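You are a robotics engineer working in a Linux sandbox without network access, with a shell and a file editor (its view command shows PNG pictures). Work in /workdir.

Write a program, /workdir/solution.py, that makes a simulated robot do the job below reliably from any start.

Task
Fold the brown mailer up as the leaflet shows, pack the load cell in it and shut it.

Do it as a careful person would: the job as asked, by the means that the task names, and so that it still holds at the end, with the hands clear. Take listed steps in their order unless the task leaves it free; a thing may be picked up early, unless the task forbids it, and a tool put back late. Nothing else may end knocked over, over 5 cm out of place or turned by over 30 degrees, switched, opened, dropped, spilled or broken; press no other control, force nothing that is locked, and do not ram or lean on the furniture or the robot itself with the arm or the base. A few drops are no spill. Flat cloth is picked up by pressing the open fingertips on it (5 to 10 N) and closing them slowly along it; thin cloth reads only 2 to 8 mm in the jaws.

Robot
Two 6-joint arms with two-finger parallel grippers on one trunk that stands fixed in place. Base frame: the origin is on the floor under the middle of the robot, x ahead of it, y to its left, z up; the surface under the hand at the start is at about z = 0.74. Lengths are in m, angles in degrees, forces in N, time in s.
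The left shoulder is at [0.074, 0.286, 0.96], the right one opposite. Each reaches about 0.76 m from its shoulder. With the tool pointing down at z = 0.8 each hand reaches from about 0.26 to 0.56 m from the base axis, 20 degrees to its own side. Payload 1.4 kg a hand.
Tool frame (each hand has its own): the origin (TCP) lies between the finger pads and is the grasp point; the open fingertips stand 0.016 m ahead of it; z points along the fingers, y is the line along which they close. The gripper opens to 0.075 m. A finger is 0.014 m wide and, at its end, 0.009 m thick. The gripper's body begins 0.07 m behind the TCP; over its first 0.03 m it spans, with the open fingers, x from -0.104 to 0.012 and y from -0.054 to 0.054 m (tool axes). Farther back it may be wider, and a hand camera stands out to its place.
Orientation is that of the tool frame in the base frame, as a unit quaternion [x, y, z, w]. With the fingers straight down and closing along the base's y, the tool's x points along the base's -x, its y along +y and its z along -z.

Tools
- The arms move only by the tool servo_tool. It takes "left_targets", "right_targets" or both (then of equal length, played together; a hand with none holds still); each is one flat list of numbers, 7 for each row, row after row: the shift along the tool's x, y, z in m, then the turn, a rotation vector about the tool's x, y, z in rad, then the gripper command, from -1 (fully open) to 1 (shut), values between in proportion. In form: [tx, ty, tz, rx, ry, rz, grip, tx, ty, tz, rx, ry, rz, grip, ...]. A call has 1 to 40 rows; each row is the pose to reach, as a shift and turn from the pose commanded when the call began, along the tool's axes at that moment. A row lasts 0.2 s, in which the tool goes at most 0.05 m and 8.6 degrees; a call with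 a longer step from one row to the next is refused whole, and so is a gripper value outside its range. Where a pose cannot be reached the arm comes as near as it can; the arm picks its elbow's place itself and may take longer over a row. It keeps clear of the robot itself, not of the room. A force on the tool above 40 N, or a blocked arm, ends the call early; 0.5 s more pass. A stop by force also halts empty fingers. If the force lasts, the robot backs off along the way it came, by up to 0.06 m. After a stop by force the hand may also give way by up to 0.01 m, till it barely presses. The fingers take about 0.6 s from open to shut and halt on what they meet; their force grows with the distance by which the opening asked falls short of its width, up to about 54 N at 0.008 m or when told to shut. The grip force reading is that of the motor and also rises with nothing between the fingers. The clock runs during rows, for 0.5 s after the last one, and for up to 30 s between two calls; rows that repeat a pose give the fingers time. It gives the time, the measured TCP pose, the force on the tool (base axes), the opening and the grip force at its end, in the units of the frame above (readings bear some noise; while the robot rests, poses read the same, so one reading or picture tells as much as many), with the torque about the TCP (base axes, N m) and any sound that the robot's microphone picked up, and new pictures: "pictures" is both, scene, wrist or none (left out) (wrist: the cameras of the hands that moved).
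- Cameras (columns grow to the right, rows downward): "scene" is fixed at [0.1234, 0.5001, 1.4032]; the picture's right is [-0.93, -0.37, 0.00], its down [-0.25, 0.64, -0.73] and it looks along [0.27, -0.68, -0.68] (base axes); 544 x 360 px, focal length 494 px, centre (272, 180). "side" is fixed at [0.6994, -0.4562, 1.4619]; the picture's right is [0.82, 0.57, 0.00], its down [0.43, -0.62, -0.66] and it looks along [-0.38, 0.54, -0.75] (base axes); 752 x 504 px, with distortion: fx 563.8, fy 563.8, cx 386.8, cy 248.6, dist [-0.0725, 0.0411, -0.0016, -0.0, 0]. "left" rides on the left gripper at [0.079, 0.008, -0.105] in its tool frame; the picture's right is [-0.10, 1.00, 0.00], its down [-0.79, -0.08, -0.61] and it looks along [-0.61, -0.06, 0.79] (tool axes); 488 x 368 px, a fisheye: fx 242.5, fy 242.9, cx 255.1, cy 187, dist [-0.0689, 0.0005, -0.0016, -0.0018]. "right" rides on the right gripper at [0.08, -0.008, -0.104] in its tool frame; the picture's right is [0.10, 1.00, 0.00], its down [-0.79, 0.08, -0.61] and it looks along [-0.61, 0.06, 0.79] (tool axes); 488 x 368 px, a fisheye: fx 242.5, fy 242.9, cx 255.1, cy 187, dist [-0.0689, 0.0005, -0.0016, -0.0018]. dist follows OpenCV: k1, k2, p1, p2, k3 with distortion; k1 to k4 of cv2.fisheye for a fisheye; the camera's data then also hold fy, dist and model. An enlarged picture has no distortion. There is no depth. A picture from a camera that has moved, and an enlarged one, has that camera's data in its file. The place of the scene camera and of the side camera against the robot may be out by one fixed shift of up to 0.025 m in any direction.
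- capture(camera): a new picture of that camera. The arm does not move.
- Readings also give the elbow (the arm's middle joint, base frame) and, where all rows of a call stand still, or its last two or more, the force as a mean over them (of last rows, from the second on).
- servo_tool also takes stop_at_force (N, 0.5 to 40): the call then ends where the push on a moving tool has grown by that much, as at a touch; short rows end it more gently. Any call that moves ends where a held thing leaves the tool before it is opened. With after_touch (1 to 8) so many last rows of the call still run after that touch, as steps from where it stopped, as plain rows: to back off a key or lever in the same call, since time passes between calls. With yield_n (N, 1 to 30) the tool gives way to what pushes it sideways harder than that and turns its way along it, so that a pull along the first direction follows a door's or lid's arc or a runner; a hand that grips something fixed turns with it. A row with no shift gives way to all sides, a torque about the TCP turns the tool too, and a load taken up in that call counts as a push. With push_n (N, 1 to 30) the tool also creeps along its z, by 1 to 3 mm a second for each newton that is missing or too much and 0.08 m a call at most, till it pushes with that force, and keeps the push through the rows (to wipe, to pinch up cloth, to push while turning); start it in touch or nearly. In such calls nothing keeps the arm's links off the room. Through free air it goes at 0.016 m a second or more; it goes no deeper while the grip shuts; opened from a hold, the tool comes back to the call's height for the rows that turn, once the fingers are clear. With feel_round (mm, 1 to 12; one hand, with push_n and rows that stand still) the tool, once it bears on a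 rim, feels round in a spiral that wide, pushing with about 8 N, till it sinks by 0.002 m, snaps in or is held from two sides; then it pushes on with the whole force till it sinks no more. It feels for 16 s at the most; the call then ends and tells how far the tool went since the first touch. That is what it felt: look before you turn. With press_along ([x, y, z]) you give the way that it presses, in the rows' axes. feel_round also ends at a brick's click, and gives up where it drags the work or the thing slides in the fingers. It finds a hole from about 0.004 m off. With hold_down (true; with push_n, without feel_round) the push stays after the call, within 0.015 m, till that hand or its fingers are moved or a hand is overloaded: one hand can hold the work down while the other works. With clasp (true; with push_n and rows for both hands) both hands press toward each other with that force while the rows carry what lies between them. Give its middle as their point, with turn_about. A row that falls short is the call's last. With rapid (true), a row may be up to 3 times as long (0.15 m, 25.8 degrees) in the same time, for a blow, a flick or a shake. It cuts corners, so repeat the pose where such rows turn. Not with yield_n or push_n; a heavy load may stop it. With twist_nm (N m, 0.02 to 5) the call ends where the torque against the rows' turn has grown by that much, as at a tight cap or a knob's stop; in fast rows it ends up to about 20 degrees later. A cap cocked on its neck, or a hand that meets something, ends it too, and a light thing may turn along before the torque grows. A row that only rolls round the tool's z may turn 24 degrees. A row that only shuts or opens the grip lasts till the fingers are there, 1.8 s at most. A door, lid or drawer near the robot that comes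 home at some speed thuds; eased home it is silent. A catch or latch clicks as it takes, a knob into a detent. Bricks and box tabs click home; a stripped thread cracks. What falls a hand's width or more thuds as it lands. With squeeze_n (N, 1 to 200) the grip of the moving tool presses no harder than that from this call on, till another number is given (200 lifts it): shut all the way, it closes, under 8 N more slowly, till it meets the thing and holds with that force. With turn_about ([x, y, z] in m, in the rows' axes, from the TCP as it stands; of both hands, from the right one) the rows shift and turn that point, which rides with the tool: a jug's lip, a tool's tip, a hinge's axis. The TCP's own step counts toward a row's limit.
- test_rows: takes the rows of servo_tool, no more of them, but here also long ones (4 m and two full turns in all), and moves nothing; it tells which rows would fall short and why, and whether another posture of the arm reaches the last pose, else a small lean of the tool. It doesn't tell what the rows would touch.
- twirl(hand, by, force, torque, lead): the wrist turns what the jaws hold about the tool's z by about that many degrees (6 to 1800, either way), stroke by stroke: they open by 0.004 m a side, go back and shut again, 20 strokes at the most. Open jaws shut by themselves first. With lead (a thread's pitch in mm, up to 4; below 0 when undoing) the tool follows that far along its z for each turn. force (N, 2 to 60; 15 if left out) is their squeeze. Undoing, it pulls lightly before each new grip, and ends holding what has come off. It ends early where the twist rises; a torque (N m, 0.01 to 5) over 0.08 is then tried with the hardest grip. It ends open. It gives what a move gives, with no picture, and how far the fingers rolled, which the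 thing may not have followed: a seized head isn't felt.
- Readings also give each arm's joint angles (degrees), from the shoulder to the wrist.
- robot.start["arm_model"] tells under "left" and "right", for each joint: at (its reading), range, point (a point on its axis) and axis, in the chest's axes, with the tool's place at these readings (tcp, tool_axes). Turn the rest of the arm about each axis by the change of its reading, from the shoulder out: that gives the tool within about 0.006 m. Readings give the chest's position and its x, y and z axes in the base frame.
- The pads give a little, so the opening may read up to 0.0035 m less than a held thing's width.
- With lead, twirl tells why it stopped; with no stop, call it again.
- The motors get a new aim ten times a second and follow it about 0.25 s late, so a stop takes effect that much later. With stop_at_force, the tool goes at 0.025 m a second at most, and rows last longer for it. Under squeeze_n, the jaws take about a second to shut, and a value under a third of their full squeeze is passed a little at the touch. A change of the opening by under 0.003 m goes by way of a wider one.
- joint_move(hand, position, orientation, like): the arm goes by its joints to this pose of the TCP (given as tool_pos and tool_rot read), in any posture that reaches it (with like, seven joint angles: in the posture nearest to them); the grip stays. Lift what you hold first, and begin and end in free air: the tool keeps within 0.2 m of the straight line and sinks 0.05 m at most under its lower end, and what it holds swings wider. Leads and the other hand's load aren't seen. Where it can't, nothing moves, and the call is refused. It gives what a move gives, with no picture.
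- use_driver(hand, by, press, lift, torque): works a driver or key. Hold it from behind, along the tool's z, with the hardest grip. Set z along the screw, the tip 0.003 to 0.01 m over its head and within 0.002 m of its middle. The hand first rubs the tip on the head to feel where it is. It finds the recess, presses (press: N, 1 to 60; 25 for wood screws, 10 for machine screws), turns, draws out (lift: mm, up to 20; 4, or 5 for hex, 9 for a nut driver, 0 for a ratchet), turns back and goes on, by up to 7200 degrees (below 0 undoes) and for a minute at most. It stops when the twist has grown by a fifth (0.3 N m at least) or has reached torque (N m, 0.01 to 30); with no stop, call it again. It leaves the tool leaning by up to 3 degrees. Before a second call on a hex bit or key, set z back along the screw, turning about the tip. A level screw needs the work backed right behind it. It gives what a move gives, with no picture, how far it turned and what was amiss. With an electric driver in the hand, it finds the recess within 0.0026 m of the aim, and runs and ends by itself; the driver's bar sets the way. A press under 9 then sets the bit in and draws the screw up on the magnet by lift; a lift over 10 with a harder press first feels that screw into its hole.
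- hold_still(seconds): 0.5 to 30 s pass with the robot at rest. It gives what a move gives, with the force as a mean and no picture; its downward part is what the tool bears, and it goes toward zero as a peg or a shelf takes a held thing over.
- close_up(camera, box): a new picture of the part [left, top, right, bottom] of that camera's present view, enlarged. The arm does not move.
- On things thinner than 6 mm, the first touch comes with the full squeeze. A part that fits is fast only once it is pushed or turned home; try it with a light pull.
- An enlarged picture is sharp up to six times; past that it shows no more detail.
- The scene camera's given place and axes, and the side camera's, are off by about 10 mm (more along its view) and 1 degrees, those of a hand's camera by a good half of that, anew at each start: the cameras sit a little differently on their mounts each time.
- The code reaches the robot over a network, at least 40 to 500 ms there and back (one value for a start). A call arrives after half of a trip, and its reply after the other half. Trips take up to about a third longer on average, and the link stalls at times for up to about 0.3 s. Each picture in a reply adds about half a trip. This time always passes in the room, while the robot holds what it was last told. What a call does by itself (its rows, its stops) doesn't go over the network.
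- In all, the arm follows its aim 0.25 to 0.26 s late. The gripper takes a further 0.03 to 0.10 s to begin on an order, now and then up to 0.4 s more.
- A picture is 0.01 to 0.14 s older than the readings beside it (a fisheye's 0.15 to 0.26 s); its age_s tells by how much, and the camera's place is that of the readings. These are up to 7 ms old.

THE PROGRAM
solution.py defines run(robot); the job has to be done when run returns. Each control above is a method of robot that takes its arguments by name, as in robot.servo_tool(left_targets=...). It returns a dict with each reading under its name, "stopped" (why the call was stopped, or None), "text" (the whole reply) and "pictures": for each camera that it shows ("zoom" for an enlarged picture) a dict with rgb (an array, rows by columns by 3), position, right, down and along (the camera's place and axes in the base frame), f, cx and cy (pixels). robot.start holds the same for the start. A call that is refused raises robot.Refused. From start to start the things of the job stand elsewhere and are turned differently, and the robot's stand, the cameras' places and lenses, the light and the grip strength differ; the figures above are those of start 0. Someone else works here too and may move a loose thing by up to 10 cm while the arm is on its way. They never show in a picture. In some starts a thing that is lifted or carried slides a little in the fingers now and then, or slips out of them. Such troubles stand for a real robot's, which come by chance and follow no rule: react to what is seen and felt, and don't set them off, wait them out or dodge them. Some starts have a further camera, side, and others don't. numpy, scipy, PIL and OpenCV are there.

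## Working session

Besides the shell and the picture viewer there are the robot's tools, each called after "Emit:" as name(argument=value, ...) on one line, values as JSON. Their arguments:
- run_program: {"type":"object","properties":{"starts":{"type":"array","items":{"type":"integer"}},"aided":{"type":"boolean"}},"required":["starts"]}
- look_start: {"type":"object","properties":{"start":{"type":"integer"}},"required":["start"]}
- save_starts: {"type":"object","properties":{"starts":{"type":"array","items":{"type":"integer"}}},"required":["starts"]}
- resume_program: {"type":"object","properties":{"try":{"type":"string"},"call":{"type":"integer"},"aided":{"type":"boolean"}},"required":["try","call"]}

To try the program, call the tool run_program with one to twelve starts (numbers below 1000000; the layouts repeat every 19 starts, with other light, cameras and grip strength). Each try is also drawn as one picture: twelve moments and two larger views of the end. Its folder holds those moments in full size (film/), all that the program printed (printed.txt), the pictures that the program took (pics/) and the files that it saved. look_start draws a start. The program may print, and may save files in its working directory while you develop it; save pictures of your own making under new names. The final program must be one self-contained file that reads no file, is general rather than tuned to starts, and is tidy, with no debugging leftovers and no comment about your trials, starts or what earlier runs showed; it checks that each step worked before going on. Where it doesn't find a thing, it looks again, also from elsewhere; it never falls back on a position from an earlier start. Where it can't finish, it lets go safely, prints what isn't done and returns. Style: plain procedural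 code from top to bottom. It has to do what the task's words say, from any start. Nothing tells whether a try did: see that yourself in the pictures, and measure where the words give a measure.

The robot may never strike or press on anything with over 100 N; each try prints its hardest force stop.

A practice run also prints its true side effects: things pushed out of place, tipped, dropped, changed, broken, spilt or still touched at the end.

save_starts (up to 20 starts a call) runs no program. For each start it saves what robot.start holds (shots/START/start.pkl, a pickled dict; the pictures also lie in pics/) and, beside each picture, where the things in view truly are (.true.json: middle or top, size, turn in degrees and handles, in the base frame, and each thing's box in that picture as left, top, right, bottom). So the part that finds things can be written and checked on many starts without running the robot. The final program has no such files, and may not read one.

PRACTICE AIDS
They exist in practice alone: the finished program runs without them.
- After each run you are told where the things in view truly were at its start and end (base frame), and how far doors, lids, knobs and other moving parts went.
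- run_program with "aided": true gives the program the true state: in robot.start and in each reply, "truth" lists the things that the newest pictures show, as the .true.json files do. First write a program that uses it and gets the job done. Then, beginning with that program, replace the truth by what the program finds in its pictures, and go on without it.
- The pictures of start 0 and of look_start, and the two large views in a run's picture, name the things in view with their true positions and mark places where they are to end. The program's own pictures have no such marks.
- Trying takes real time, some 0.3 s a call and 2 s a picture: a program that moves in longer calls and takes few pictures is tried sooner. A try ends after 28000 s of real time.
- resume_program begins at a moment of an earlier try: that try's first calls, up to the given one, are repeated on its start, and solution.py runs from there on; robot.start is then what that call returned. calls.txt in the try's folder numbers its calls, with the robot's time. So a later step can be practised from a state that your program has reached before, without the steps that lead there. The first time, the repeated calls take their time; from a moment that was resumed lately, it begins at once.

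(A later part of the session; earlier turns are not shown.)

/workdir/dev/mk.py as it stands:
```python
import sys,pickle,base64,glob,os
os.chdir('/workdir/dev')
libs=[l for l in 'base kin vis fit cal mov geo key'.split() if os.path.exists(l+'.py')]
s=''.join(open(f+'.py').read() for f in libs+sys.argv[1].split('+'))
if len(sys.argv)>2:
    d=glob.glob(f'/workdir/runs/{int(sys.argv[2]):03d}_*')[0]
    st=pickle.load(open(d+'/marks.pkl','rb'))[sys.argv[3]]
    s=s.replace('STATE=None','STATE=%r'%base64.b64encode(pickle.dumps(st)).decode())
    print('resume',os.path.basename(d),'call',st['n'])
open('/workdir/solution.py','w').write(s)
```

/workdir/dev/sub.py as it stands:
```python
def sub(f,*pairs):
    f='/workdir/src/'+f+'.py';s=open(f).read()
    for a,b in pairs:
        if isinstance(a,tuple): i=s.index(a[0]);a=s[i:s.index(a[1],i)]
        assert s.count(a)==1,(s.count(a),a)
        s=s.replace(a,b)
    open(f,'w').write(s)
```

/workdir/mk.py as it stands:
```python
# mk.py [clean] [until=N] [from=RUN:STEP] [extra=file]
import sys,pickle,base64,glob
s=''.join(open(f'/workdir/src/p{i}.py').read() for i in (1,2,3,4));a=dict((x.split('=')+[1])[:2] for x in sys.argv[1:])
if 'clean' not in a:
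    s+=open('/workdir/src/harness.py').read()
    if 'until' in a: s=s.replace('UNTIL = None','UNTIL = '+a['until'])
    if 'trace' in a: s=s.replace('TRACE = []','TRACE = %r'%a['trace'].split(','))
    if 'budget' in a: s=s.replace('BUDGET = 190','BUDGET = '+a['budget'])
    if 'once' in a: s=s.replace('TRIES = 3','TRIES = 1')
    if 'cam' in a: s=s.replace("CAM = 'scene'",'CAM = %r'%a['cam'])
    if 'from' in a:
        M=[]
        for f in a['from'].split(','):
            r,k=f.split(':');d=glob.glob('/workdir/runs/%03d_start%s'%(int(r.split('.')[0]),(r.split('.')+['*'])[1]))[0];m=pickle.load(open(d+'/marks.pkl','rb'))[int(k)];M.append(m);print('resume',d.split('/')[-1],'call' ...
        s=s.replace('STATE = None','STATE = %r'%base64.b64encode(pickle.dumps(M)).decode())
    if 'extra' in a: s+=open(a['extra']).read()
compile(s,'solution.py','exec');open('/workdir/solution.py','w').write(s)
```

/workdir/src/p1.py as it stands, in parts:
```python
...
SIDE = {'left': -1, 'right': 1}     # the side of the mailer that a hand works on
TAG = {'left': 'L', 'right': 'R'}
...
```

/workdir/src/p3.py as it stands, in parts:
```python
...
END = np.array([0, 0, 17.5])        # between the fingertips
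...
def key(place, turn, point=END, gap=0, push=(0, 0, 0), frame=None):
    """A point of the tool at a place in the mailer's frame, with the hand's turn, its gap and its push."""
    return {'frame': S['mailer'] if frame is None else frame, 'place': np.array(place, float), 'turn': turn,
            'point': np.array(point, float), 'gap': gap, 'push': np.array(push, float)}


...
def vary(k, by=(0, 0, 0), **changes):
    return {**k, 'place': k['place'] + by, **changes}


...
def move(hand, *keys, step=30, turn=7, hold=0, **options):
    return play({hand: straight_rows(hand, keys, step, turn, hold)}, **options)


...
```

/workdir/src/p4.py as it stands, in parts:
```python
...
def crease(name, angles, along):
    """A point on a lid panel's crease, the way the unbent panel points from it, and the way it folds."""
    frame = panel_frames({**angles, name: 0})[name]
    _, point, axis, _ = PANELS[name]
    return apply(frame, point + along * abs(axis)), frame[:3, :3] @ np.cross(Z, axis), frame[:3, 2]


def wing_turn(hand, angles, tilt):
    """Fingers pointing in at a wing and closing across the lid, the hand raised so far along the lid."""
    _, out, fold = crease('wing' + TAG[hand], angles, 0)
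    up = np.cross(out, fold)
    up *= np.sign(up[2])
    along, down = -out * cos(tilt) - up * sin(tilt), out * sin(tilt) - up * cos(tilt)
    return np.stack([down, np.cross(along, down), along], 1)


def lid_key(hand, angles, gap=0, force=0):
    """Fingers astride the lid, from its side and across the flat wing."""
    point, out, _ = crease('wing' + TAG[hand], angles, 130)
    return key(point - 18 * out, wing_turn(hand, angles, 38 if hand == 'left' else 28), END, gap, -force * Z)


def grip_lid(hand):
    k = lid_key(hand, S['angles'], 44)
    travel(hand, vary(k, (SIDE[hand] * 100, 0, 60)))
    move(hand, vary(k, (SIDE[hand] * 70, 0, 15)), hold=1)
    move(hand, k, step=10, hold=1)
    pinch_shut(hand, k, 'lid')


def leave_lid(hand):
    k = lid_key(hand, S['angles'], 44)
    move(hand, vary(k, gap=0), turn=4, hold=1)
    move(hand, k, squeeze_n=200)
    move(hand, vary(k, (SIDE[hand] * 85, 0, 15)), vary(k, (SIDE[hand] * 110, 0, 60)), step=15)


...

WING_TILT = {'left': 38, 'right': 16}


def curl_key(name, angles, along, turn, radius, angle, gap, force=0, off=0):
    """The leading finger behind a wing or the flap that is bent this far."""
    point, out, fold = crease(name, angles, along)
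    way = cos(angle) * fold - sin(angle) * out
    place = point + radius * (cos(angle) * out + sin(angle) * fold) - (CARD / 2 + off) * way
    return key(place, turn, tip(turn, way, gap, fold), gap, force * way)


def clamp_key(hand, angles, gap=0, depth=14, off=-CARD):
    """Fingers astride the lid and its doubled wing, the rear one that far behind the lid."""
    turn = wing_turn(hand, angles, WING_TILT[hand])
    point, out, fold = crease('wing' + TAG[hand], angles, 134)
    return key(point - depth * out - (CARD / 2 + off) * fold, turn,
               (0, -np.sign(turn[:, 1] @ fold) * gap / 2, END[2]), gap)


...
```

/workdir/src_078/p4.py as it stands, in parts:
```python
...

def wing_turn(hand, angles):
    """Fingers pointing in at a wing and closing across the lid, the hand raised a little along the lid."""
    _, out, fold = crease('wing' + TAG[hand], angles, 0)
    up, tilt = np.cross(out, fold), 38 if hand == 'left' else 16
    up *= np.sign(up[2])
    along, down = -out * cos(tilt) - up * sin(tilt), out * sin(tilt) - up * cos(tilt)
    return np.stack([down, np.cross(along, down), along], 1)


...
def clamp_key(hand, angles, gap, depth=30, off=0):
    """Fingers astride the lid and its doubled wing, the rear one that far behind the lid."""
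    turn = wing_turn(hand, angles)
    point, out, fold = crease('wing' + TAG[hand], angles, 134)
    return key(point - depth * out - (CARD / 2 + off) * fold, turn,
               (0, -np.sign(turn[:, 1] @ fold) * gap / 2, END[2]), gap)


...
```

```bash
cd /workdir && cat src/p2.py; cat dev/t8.py; cat dev/sub.py
```

```text
# ---------------------------------------------------------------- pictures

MAT_HUE = np.array([-0.17, 0, -0.13])       # log of the mat's colour over its green, after white balance
GRID_STEP = 4
GRID = np.mgrid[100:900:GRID_STEP, -500:600:GRID_STEP].transpose(1, 2, 0).astype(float)


def stated_camera(picture):
    left, _, right = np.linalg.svd(np.stack([picture['right'], picture['down'], picture['along']], 1))
    return pose(np.array(picture['position']) * 1000, left @ right)


def project(lens, points):
    """The fisheye's pixels for points given in its own frame."""
    off = np.hypot(points[..., 0], points[..., 1]) + 1e-9
    angle = np.minimum(np.arctan2(off, points[..., 2]), 1.4)
    scale = angle * np.polyval([*lens['dist'][::-1], 1], angle ** 2) / off
    return points[..., :2] * scale[..., None] * [lens['f'], lens['fy']] + [lens['cx'] - 0.5, lens['cy'] - 0.5]


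def sample(image, pixels):
    flat = pixels.reshape(-1, pixels.shape[-2], 2).astype(np.float32)
    return cv2.remap(image, flat[..., 0], flat[..., 1], cv2.INTER_LINEAR).reshape(
        *pixels.shape[:-1], *image.shape[2:])


def white_balance(picture):
    """Gains that give the mat, the greenest large thing in view, its standard hue."""
    pixels = cv2.GaussianBlur(picture['rgb'].astype(np.float32), (0, 0), 2).reshape(-1, 3)
    pixels = pixels[pixels[:, 1] > 0.6 * np.percentile(pixels[:, 1], 75)]
    hue = np.log((pixels + 1) / (pixels[:, 1:2] + 1))
    mat = hue[:, 0] < np.percentile(hue[:, 0], 12)
    for _ in range(3):
        mat = norm(hue - np.median(hue[mat], 0), axis=1) < 0.07
    return np.exp(MAT_HUE - np.median(hue[mat], 0)).astype(np.float32)


def hidden_by_hands(hand, picture):
    """The pixels of this hand's picture that its own fingers and the other hand cover."""
    camera = inv(tool_pose(hand) @ S['mounts'][hand])
    mask = np.zeros(picture['rgb'].shape[:2], np.uint8)
    for owner, count in ((hand, 13), (OTHER[hand], None)):
        for corners in apply(camera, hand_corners(tool_pose(owner), opening(owner)))[:count]:
            if corners[:, 2].min() > 5:
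                points = (corners[:, None] + corners).reshape(-1, 3)
                cv2.fillConvexPoly(mask, cv2.convexHull(np.int32(project(picture, points))), 1)
    return mask > 0


def make_view(hand, picture):
    """A picture with its camera's pose and with maps of what its pixels show."""
    rgb = cv2.GaussianBlur(picture['rgb'] * S['gains'][hand], (0, 0), 0.7)
    red, green, blue = cv2.GaussianBlur(rgb, (0, 0), 0.8).transpose(2, 0, 1) + 2
    u, w = np.log(red / green), np.log(blue / green)
    mat = (u < -0.07) & (w > -0.4) & (w < 0.05) & (green > 35)
    level = np.median(green[mat]) if mat.sum() > 2000 else 120
    card = (u - 0.35 * w > 0.17) & (u < 0.42) & (w > -0.65) & (green > 0.25 * level)
    dark = (green < 0.5 * level) & ~card & (u > -0.13) | (green < 0.25 * level)
    dark |= hidden_by_hands(hand, picture) & ~card & (u > -0.13)
    mat &= ~dark
    shade = np.log(cv2.GaussianBlur(rgb.mean(2), (0, 0), 1.2) + 5)
    evidence = np.select([card, mat, dark], [1, -1, 0], -0.5).astype(np.float32)
    return {
        'hand': hand, 'joints': inverse(hand, reading(hand))[0], 'grey': rgb.mean(2),
        'lens': {name: picture[name] for name in ('f', 'fy', 'cx', 'cy', 'dist')},
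        'card': np.float32(card), 'mat': np.float32(mat), 'open': np.float32(~dark),
        'tape': np.float32((w < -0.55) & (u > -0.1) & (u < 0.3) & (green > 0.7 * level)),
        'metal': np.float32((abs(u - 0.02) < 0.09) & (w > -0.14) & (green > 0.7 * level)),
        'backdrop': rgb[..., 1] - 0.82 * rgb[..., 0], 'level': level,
        'evidence': evidence, 'small': cv2.resize(evidence, None, fx=0.5, fy=0.5, interpolation=cv2.INTER_AREA),
        'slope': np.dstack(np.gradient(shade)[::-1]).astype(np.float32)}


def camera_pose(view):
    hand = view['hand']
    return forward(hand, view['joints'] + S['offsets'][hand]) @ S['mounts'][hand]


def from_above(views, layer, height=0, grid=GRID):
    """A layer of these views, as a map on a level plane; and how many of the views see each place."""
    points = np.dstack([grid, np.full(grid.shape[:2], TABLE + height)])
    total, seen = np.zeros((2, *grid.shape[:2]), np.float32)
    for view in views:
        pixels = project(view['lens'], apply(inv(camera_pose(view)), points))
        total += sample(view[layer] * view['open'], pixels)
        seen += sample(view['open'], pixels)
    return total / np.maximum(seen, 1), seen


def find_blank(views):
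    """The rough pose of the flat blank, wherever it lies, and the share of it that shows as card."""
    evidence, _ = from_above(views, 'evidence')
    outlines = [outline for _, _, _, outline in PANELS.values()]
    best = (-np.inf, None)
    for yaw in range(0, 360, 6):
        shape = np.zeros((121, 121), np.float32)
        for outline in outlines:
            corners = (outline @ rz(yaw)[:2, :2].T)[:, ::-1] / GRID_STEP + 60
            cv2.fillPoly(shape, [np.int32(corners * 8)], 1, shift=3)
        fringe = cv2.dilate(shape, np.ones((7, 7))) - shape
        score = cv2.filter2D(evidence, -1, (shape - 0.3 * fringe) / shape.sum(), borderType=cv2.BORDER_CONSTANT)
        spot = np.unravel_index(score.argmax(), score.shape)
        if score[spot] > best[0]:
            best = (score[spot], on_table(*GRID[spot], yaw))
    return best[1], best[0]


def find_work_area(views):
    """The bounds of the free mat: near and left edges, the leaflet's foot, and the tape on the right."""
    (mat, seen), (tape, _), (card, _) = (from_above(views, layer) for layer in ('mat', 'tape', 'card'))
    xs, ys = GRID[:, 0, 0], GRID[0, :, 1]
    beside_mat = cv2.blur(mat, (13, 1)) > 0.4
    stripe = cv2.blur((tape * beside_mat).sum(0, keepdims=True), (5, 1))[0]
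    if stripe.max() < 6:
        return None
    tape_y = ys[stripe.argmax()]
    free = (mat > 0.5) & (ys > tape_y)
    free = cv2.morphologyEx(np.uint8(free), cv2.MORPH_OPEN, np.ones((3, 3))) > 0
    columns, rows = free[:, free.sum(0) > 10].T, free[free.sum(1) > 10]
    near = np.percentile([xs[column][0] for column in columns], 25)
    left = np.percentile([ys[row][-1] for row in rows], 75)
    inside = (seen > 0.9) & (ys > tape_y + 20) & (ys < left - 20)
    leaflet = (inside * (1 - mat - card)).sum(1) > 0.4 * inside.sum(1)
    return {'tape': tape_y, 'near': near, 'left': left, 'far': min(xs[leaflet & (xs > near + 300)], default=xs[-1])}


def find_disc(views, grid, height):
    """The place on the grid that looks most like the cell's bright round top, and how much it does."""
    step = grid[1, 0, 0] - grid[0, 0, 0]
    metal, _ = from_above(views, 'metal', height, grid)
    half = int(40 / step)
    radius = np.hypot(*np.mgrid[-half:half + 1, -half:half + 1]) * step
    disc, ring = radius < CELL_RADIUS, (radius >= CELL_RADIUS) & (radius < 38)
    kernel = np.float32(disc / disc.sum() - ring / ring.sum())
    score = cv2.filter2D(metal, -1, kernel)
    grid, score = grid[half:-half, half:-half], score[half:-half, half:-half]
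    spot = np.unravel_index(score.argmax(), score.shape)
    return grid[spot], score[spot]


# ---------------------------------------------------------------- fitting the model to a picture

def overlap(view, frames):
    """How much card, less how much mat, the picture shows within the model's silhouette."""
    places, _, owners = COARSE_RIM
    pixels = project(view['lens'], place_points(frames, places, owners))
    shape = np.zeros(view['small'].shape, np.uint8)
    for outline in np.split(np.int32(pixels * 4), np.flatnonzero(np.diff(owners)) + 1):
        cv2.fillPoly(shape, [outline], 1, shift=3)
    return 4 * float((view['small'] * shape).sum())


def edge_support(view, frames):
    """The length of the model's visible edges that the picture bears out, less the rest."""
    places, steps, owners = COARSE_RIM
    points = place_points(frames, places, owners)
    visible = first_hit(frames, points, [0]) > 1 - 4 / norm(points, axis=1)
    pixels = project(view['lens'], points)
    along = project(view['lens'], place_points(frames, places + steps, owners)) - pixels
    across = unit(along[:, ::-1] * [1, -1])
    beside = pixels[:, None] + np.array([-1.5, 0, 1.5])[:, None] * across[:, None]
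    contrast = abs((sample(view['slope'], beside) * across[:, None]).sum(2)).max(1)
    weight = visible * sample(view['open'], beside).min(1) * norm(along, axis=1)
    return float(weight @ (np.minimum(contrast / 0.04, 1) - 0.4))


def rough_fit(view, frame, angles, spreads, slack):
    """Search over the mailer's place on the table and the angles named in spreads; gives the best score, too."""
    camera, names = inv(camera_pose(view)), list(spreads)
    start = np.r_[planar(frame), [angles.get(name, 0) for name in names]]
    spread = np.r_[slack, slack, slack / 3, list(spreads.values())]

    def score(v, edges):
        frames = placed_panels(camera @ on_table(*v[:3]), {**angles, **dict(zip(names, v[3:]))})
        total = overlap(view, frames) - 40 * (((v - start) / spread) ** 2).sum()
        return total + 6 * edge_support(view, frames) if edges else total

    def best_of(v, changes, edges):
        return max((v + change for change in changes), key=lambda trial: score(trial, edges))

    axes = np.eye(len(start))
    bends = dict(zip(names, axes[3:]))
    shears = [(bends[PANELS[name][0]] - bends[name], spreads[name]) for name in names if PANELS[name][0] in names]
    shifts = product(*[np.linspace(-1, 1, 7) * 2.5 * slack] * 2, np.linspace(-1, 1, 5) * 0.7 * slack)
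    v = best_of(start, [np.array(shift) @ axes[:3] for shift in shifts], False)
    for step, edges in ((10, False), (5, False), (2.5, False), (2, True), (1, True)):
        for _ in range(2):
            for axis in axes[:3] * [[1], [1], [0.5]]:
                v = best_of(v, np.outer([0, -step, step], axis), edges)
        for axis, width in list(zip(axes[3:], spread[3:])) + shears:
            nearby = np.array([0, -2, -1, 1, 2]) * step
            trials = (start - v) @ unit(axis) / norm(axis) + np.arange(-2.5 * width, 2.5 * width + 1, 5)
            v = best_of(v, np.outer(np.r_[nearby, trials] if step in (10, 2) else nearby, axis), edges)
    return score(v, True), on_table(*v[:3]), {**angles, **dict(zip(names, v[3:]))}


def silhouette(view, frames):
    """The rim points that stand against the backdrop, with their panels, pixels and outward normals."""
    places, steps, owners = FINE_RIM
    turns = frames[owners, :3, :3]
    points, along = place_points(frames, places, owners), np.einsum('nij,nj->ni', turns, unit(steps))
    outward = unit(np.cross(along, points))
    outward *= np.sign((outward * np.cross(along, turns[:, :, 2])).sum(1, keepdims=True))
    places = places + np.outer(np.sign((outward * turns[:, :, 2]).sum(1)), [0, 0, CARD / 2])
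    points = place_points(frames, places, owners)
    free = np.all([np.isinf(first_hit(frames, points + outward * d, [-CARD / 2, CARD / 2])) for d in (2, 5)], 0)
    pixels = project(view['lens'], points)
    normals = unit((project(view['lens'], points + along) - pixels)[:, ::-1] * [1, -1])
    normals *= np.sign((normals * (project(view['lens'], points + outward) - pixels)).sum(1, keepdims=True))
    free &= sample(view['open'], pixels[:, None] + np.array([[-4], [4]]) * normals[:, None]).min(1) > 0.9
    return places[free], owners[free], pixels[free], normals[free]


def find_edges(view, pixels, normals, reach):
    """How far along each normal the card ends in the picture, and whether it is found to."""
    steps = np.arange(-reach - 3, reach + 3.1, 0.5)
    line = pixels[:, None] + steps[:, None] * normals[:, None]
    backdrop, evidence = sample(view['backdrop'], line), sample(view['evidence'], line)
    rise, steps = backdrop[:, 8:-4] - backdrop[:, 4:-8], steps[6:-6]
    fits = (evidence[:, :-12] > 0.3) & (evidence[:, 12:] < -0.3)
    score = np.where(fits, rise, 0) * np.exp(-0.5 * (steps / reach) ** 2)
    i, j = np.arange(len(pixels)), np.clip(score.argmax(1), 1, len(steps) - 2)
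    a, b, c = rise[i, j - 1], rise[i, j], rise[i, j + 1]
    offsets = steps[j] + 0.25 * np.clip((c - a) / np.maximum(2 * b - a - c, 1e-6), -2, 2)
    return offsets, score[i, j] > 0.025 * view['level']


def fine_fit(view, frame, angles, names, level=True):
    """Pull the model's silhouette onto the card's edges; also gives the share of it that agrees."""
    camera = inv(camera_pose(view))
    spread = np.r_[[10, 10, 0.3, 0.1, 0.1, 3] if level else [20, 20, 20, 8, 8, 8], [1.5] * len(names)]

    def model(v):
        return frame @ twist(v), {**angles, **{name: angles[name] + d for name, d in zip(names, v[6:])}}

    def panels(v):
        there, bent = model(v)
        return placed_panels(camera @ there, bent)

    v = np.zeros(len(spread))
    for reach in (8, 5, 3, 3) if level else (20, 14, 9, 6, 4, 3, 3):
        places, owners, pixels, normals = silhouette(view, panels(v))
        if len(places) < 40:
            return frame, angles, 0
        offsets, found = find_edges(view, pixels, normals, reach)
        moved = [project(view['lens'], place_points(panels(v + d), places, owners)) for d in np.eye(len(v)) / 100]
        slopes = ((np.array(moved) - pixels) * normals).sum(2).T * 100
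        change = np.zeros(len(v))
        for _ in range(5):
            weighted = slopes.T * found / (1 + ((offsets - slopes @ change) / (0.2 * reach)) ** 2)
            change = np.linalg.solve(weighted @ slopes + np.diag(spread ** -2), weighted @ offsets - v / spread ** 2)
        v = v + change
    return *model(v), np.mean(found & (abs(offsets - slopes @ change) < 1.5))


exec(open('/workdir/dev/ld.py').read())
def place(h,k):
    T=key_pose(k);S.setdefault('reply',{}).update({h+'_tool_pos':T[:3,3]/1000,h+'_tool_rot':Rotation.from_matrix(T[:3,:3]).as_quat(),h+'_opening':k['gap']/1000})
for dx,dy in ((0,0),(0,200),(100,100)):
  fake(dx,dy);S['mailer']=bench()
  for tilt in (12,16,20):
    out=[]
    for back in (58,64,93):
        A=dict(front=58,back=back,outerR=48,topR=3,frontearR=85,backearR=85,frontearL=89,backearL=89,outerL=90,topL=72,innerL=102);S['angles'].update(A)
        point,o,_=crease('wingR',A,134);v=[];w=[]
        for sh,g in (((0,0,0),44),((70,0,10),44),((80,0,50),44)):
            k=key(point-18*o+sh,wing_turn('right',A,tilt),END,g);v.append(leeway('right',k))
            for rock in (0,-16):
              place('left',key((-69.7,0,15),side_turn('left',rock,38),END,9));w.append(between_arms('right',key_pose(k),g))
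        out+=[np.array(v)]+[np.array(w)]*(back==93)
    print(dx,dy,tilt,*out)
def sub(f,*pairs):
    f='/workdir/src/'+f+'.py';s=open(f).read()
    for a,b in pairs:
        if isinstance(a,tuple): i=s.index(a[0]);a=s[i:s.index(a[1],i)]
        assert s.count(a)==1,(s.count(a),a)
        s=s.replace(a,b)
    open(f,'w').write(s)
```

```bash
cd /workdir && python3 - <<'E'
exec(open('dev/sub.py').read())
sub('p4',
("WING_TILT = {'left': 38, 'right': 16}\n\n\ndef curl_key","def curl_key"),
("def wing_turn(hand, angles, tilt):\n    \"\"\"Fingers pointing in at a wing and closing across the lid, the hand raised so far along the lid.\"\"\"\n",
 "def wing_turn(hand, angles):\n    \"\"\"Fingers pointing in at a wing and closing across the lid, the hand raised a little along the lid.\"\"\"\n    tilt = 38 if hand == 'left' else 16\n"),
("""    point, out, _ = crease('wing' + TAG[hand], angles, 130)
    return key(point - 18 * out, wing_turn(hand, angles, 38 if hand == 'left' else 28), END, gap, -force * Z)""",
"""    point, out, _ = crease('wing' + TAG[hand], angles, 132)
    return key(point - 18 * out, wing_turn(hand, angles), END, gap, -force * Z)"""),
("vary(k, (SIDE[hand] * 100, 0, 60)))\n    move(hand, vary(k, (SIDE[hand] * 70, 0, 15)), hold=1)","vary(k, (SIDE[hand] * 80, 0, 50)))\n    move(hand, vary(k, (SIDE[hand] * 70, 0, 10)), hold=1)"),
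("vary(k, (SIDE[hand] * 85, 0, 15)), vary(k, (SIDE[hand] * 110, 0, 60))","vary(k, (SIDE[hand] * 75, 0, 10)), vary(k, (SIDE[hand] * 80, 0, 50))"),
("    turn = wing_turn(hand, angles, WING_TILT[hand])\n    point, out, fold","    turn = wing_turn(hand, angles)\n    point, out, fold"),
("    turn = wing_turn(hand, angles, WING_TILT[hand])\n    stages","    turn = wing_turn(hand, angles)\n    stages"),
)
E
grep -n WING_TILT src/*.py; cat dev/dry2.py; time python3 dev/dry2.py 10 0
```

```text
import sys,time,traceback
for f in 'p1 p2 p3 p4'.split(): exec(compile(open(f'/workdir/src/{f}.py').read(),f,'exec'))
np.set_printoptions(suppress=True,linewidth=200,precision=0)
L={0:(294,-34,-102,368,-214,0,0),1:(427,62,29,379,-207,100,50),2:(384,-75,-61,345,-251,50,0),3:(433,135,-142,408,-113,50,100),4:(444,128,168,586,2,100,100),5:(508,215,-124,585,-58,150,200),6:(283,232,-118,393,-57,0,150),7:(331,88,-96,330,-127,0,150),8:(351,118,-61,596,8,100,100),9:(247,26,-53,415,-170,0,0),10:(400,43,-73,547,-141,50,100),11:(316,95,161,406,-132,0,50),12:(390,60,-1,379,-176,100,50),13:(402,144,158,577,-107,100,150),14:(245,207,-67,437,-1,0,200),15:(331,99,-65,564,11,50,150),16:(356,103,-56,463,-94,50,100),17:(491,187,132,590,-86,100,200),18:(419,126,-120,665,-32,150,150)}
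def arm_balls(h,T):
    q=inverse(h,T)[0];R=rz(SIDE[h]*q[0]);p=shoulder(h)+R@[20,0,0];P=[]
    for a,link in zip(q[1:4],LINKS): R=R@ry(a);p=p+R@link;P.append(p)
    return np.array([*np.linspace(P[0],P[1],7),P[2]+R@[-65,0,0],P[2]+R@[-50,0,-45]])
def dense(T,gap):
    c=hand_corners(T,gap);return ((c[:,:,None]+c[:,None])/2)[:,np.triu_indices(8)[0],np.triu_indices(8)[1]].reshape(-1,3)
class Fake:
    class Refused(Exception): pass
    def __init__(s,lay):
        s.T={h:pose([280,-SIDE[h]*200,970],lean(180,0,0)) for h in HANDS};s.g={h:75 for h in HANDS};s.lay=lay;s.worst={};s.n=0;s.rows=0
    def r(s):
        r={'stopped':None,'clock':0,'pictures':{h:None for h in HANDS}}
        for h in HANDS:
            r[h+'_tool_pos']=s.T[h][:3,3]/1000;r[h+'_tool_rot']=Rotation.from_matrix(s.T[h][:3,:3]).as_quat();r[h+'_opening']=s.g[h]/1000
            if s.g[h]<.1:
                st=s.stack();r[h+'_opening']=(52 if 'carry_cell' in st else 9 if 'seat_tab' in st else 5 if 'fold_wing' in st else 2)/1000
        if 'seat_tab' in s.stack(): r['heard']='click'
        return r
    def stack(s): return [f.name for f in traceback.extract_stack() if f.filename in('p3','p4') and f.name not in('play','move','move_both','attempt','<lambda>')]
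    def rec(s,n,v,h):
        if v<s.worst.get(n,(1e9,))[0]: s.worst[n]=(v,h[0]+':'+'/'.join(s.stack()[-3:])+':'+str([f.lineno for f in traceback.extract_stack() if f.filename=='p4'][-1:]))
    def servo_tool(s,**k):
        rows={h:np.reshape(k[h+'_targets'],(-1,7)) for h in HANDS if h+'_targets' in k};A=dict(s.T);dx,dy=s.lay[5:];s.n+=1
        for i in range(len(list(rows.values())[0])):
            s.rows+=1
            for h,R in rows.items():
                T=A[h]@pose(R[i,:3]*1000,spin(np.degrees(R[i,3:6])));D=inv(s.T[h])@T
                assert norm(D[:3,3])<49.9 and norm(spin_of(D[:3,:3]))<8.55,(D,s.stack())
                same=np.allclose(T,s.T[h]);s.T[h]=T;s.g[h]=37.5*(1-R[i,6])
                if same: continue
                P=dense(T,s.g[h]);B=arm_balls(h,T);o=OTHER[h];OB=arm_balls(o,s.T[o])
                s.rec('reach',inverse(h,T)[1],h)
                s.rec('deck',min(box_distance(P,*DECK),box_distance(B,*DECK)-42),h)
                neck=np.array([[385+dx,-477+dy,822],[415+dx,-337+dy,748]]),np.array([[30,30,83],[24,24,8]])
                s.rec('neck',min(box_distance(P,*neck),box_distance(B,*neck)-42),h)
                s.rec('leaflet',(620+dx+.3*(P[:,2]-740)-P[:,0]).min(),h)
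                s.rec('hands',min(box_distance(apply(inv(s.T[o]),P),*hand_boxes(s.g[o])),box_distance(apply(inv(T),dense(s.T[o],s.g[o])),*hand_boxes(s.g[h])),box_distance(apply(inv(s.T[o]),B),*hand_boxes(75))-42,box_distance(apply(inv(T),OB),*hand_boxes(75))-42,norm(B[:,None]-OB,axis=2).min()-84),h)
                st=s.stack()
                if 'carry_cell' not in st and 'cell' in S: s.rec('cell',box_distance(P,np.array([[*S['cell'],758]]),np.array([[26,26,18]])) if 'shut_lid' not in st and 'square_front' not in st else 99,h)
                if (st[-1]=='travel' or st[-1]=='carry_cell' and T[2,3]>790) and S['mailer'] is not None:
                    C=place_points(placed_panels(S['mailer'],S['angles']),COARSE_RIM[0],COARSE_RIM[2]);s.rec('card',box_distance(apply(inv(T),C),*hand_boxes(s.g[h])),h)
        return s.r()
    def capture(s,**k): return s.r()
    def hold_still(s,**k): return s.r()
    def joint_move(s,hand,position,orientation): s.T[hand]=pose(np.array(position)*1000,Rotation.from_quat(orientation).as_matrix());return s.r()
make_view=lambda h,p:{'hand':h}
def rough_fit(v,f,a,*_):
    a=dict(a)
    if 30<a['front']<40: a['front']=36
    if a['back']==85: a['back']=92
    return a['outerL']+a['outerR'],f,a
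fine_fit=lambda v,f,a,*_,**k:(f,a,1)
find_disc=lambda *a:(S['cell'],1)
find_blank=lambda v:(S['mailer'],1)
camera_pose=lambda v:np.eye(4)
solve_calibration=lambda s:(S['mailer'],S['offsets'],S['mounts'],0)
find_work_area=lambda v:S['area']
NOTES=[]
def spy(name,f):
    g=globals()[name]
    def w(*a,**k):
        out=g(*a,**k);NOTES.append(f(a,out));return out
    globals()[name]=w
spy('slide_within_reach',lambda a,o:'slide');spy('wedge_edge',lambda a,o:f'wedge{a[0][0]}');spy('lever_wall',lambda a,o:'lev');spy('carry_cell',lambda a,o:'cell')
spy('grip_wall',lambda a,o:f'grip{a[0][0]}{a[1][2]}/{a[2]:.0f}' if abs(a[1][2])!=48 else '')
_cmd=command;NUD={}
def command(hand,k):
    T=_cmd(hand,k);a=norm(spin_of(T[:3,:3].T@forward(hand,joints_for(hand,k)[0])[:3,:3])) if joints_for(hand,k)[1]<=2 else 0
    if a>3:
        f=[f for f in traceback.extract_stack() if f.filename=='p4'][-1];n=f'{hand[0]}:{f.name}:{f.lineno}';NUD[n]=max(NUD.get(n,0),round(a))
    return T
def dry(i,lay):
    NUD.clear()
    R=Fake(lay);x,y,yaw,cx,cy,dx,dy=lay;S.clear();NOTES.clear();t0=time.time()
    S.update(robot=R,reply=R.r(),mailer=on_table(x,y,yaw),angles=dict.fromkeys(PANELS,0),unsure={},maybe=(),clicked=False,holds={},adrift=set(),aim=dict(R.T),gap=dict(R.g),offsets={h:np.zeros(6) for h in HANDS},cell=np.array([cx,cy]),area=dict(near=160+dx,far=620+dx,left=222+dy,tape=-250+dy))
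    S['mounts']={h:pose([79,0,-105]) for h in HANDS}
    for name,step in STEPS:
        try: step()
        except Trouble as e: NOTES.append(f'\n   FAIL {name}: {e} '+'/'.join(f'{f.name}:{f.lineno}' for f in traceback.extract_tb(e.__traceback__)[1:]));break
    print(i,planar(S['mailer']),R.n,'calls',R.rows,'rows','%.0fs'%(time.time()-t0),*[n for n in NOTES if n])
    print('    ',*[f'{n}={v:.0f}({w})' for n,(v,w) in R.worst.items() if v<(2 if n=='reach' else 12)],*[f'{n}~{a}' for n,a in NUD.items()],flush=True)
if __name__=='__main__':
    for i in [int(a) for a in sys.argv[1:]] or L: dry(i,L[i])
10 [415. 110. -89.] 262 calls 1985 rows 34s cell wedgel lev lev gripl0/64 gripr0/62 gripl0/94 cell 
   FAIL shut the lid: the tuck flap did not bend shut_lid:768/fold_flap:759
     neck=6(r:pack_cell/carry_cell/pick_cell:[60]) card=2(r:pack_cell/carry_cell:[80])
0 [415.  40. -89.] 282 calls 2144 rows 39s cell slide wedger lev lev gripl0/71 gripr0/61 gripr0/63 gripl0/63 cell 
   FAIL shut the lid: the tuck flap did not bend shut_lid:768/fold_flap:759
     deck=-1(l:raise_back_wall/carry_to/grip_wall:[237]) cell=4(r:raise_right_side/lift_side:[470]) card=1(r:pack_cell/carry_cell:[80])
real	1m14.239s
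user	1m13.583s
sys	0m0.296s
```

```bash
cd /workdir && python3 - <<'E'
s=open('dev/dry2.py').read()
s=s.replace("NOTES=[]\n","""NOTES=[]
_ft=fingertips
def fingertips(hand,point=END):
    f=sys._getframe(1)
    return f.f_locals['k']['place'] if f.f_code.co_name=='fold_flap' else _ft(hand,point)
""",1)
open('dev/dry2.py','w').write(s)
E
(python3 dev/dry2.py 10 > /tmp/a.txt 2>&1 & python3 dev/dry2.py 0 > /tmp/b.txt 2>&1; wait); cat /tmp/a.txt /tmp/b.txt; python3 mk.py trace=seat_with_lid_drawn,shut_lid,square_front budget=260
```

```text
10 [415. 110. -89.] 288 calls 2131 rows 27s cell wedgel lev lev gripl0/64 gripr0/62 gripl0/94 cell
     neck=6(r:pack_cell/carry_cell/pick_cell:[60]) card=2(r:pack_cell/carry_cell:[80])
0 [415.  40. -89.] 308 calls 2293 rows 39s cell slide wedger lev lev gripl0/71 gripr0/61 gripr0/63 gripl0/63 cell
     deck=-1(l:raise_back_wall/carry_to/grip_wall:[237]) cell=4(r:raise_right_side/lift_side:[470]) card=1(r:pack_cell/carry_cell:[80])
```

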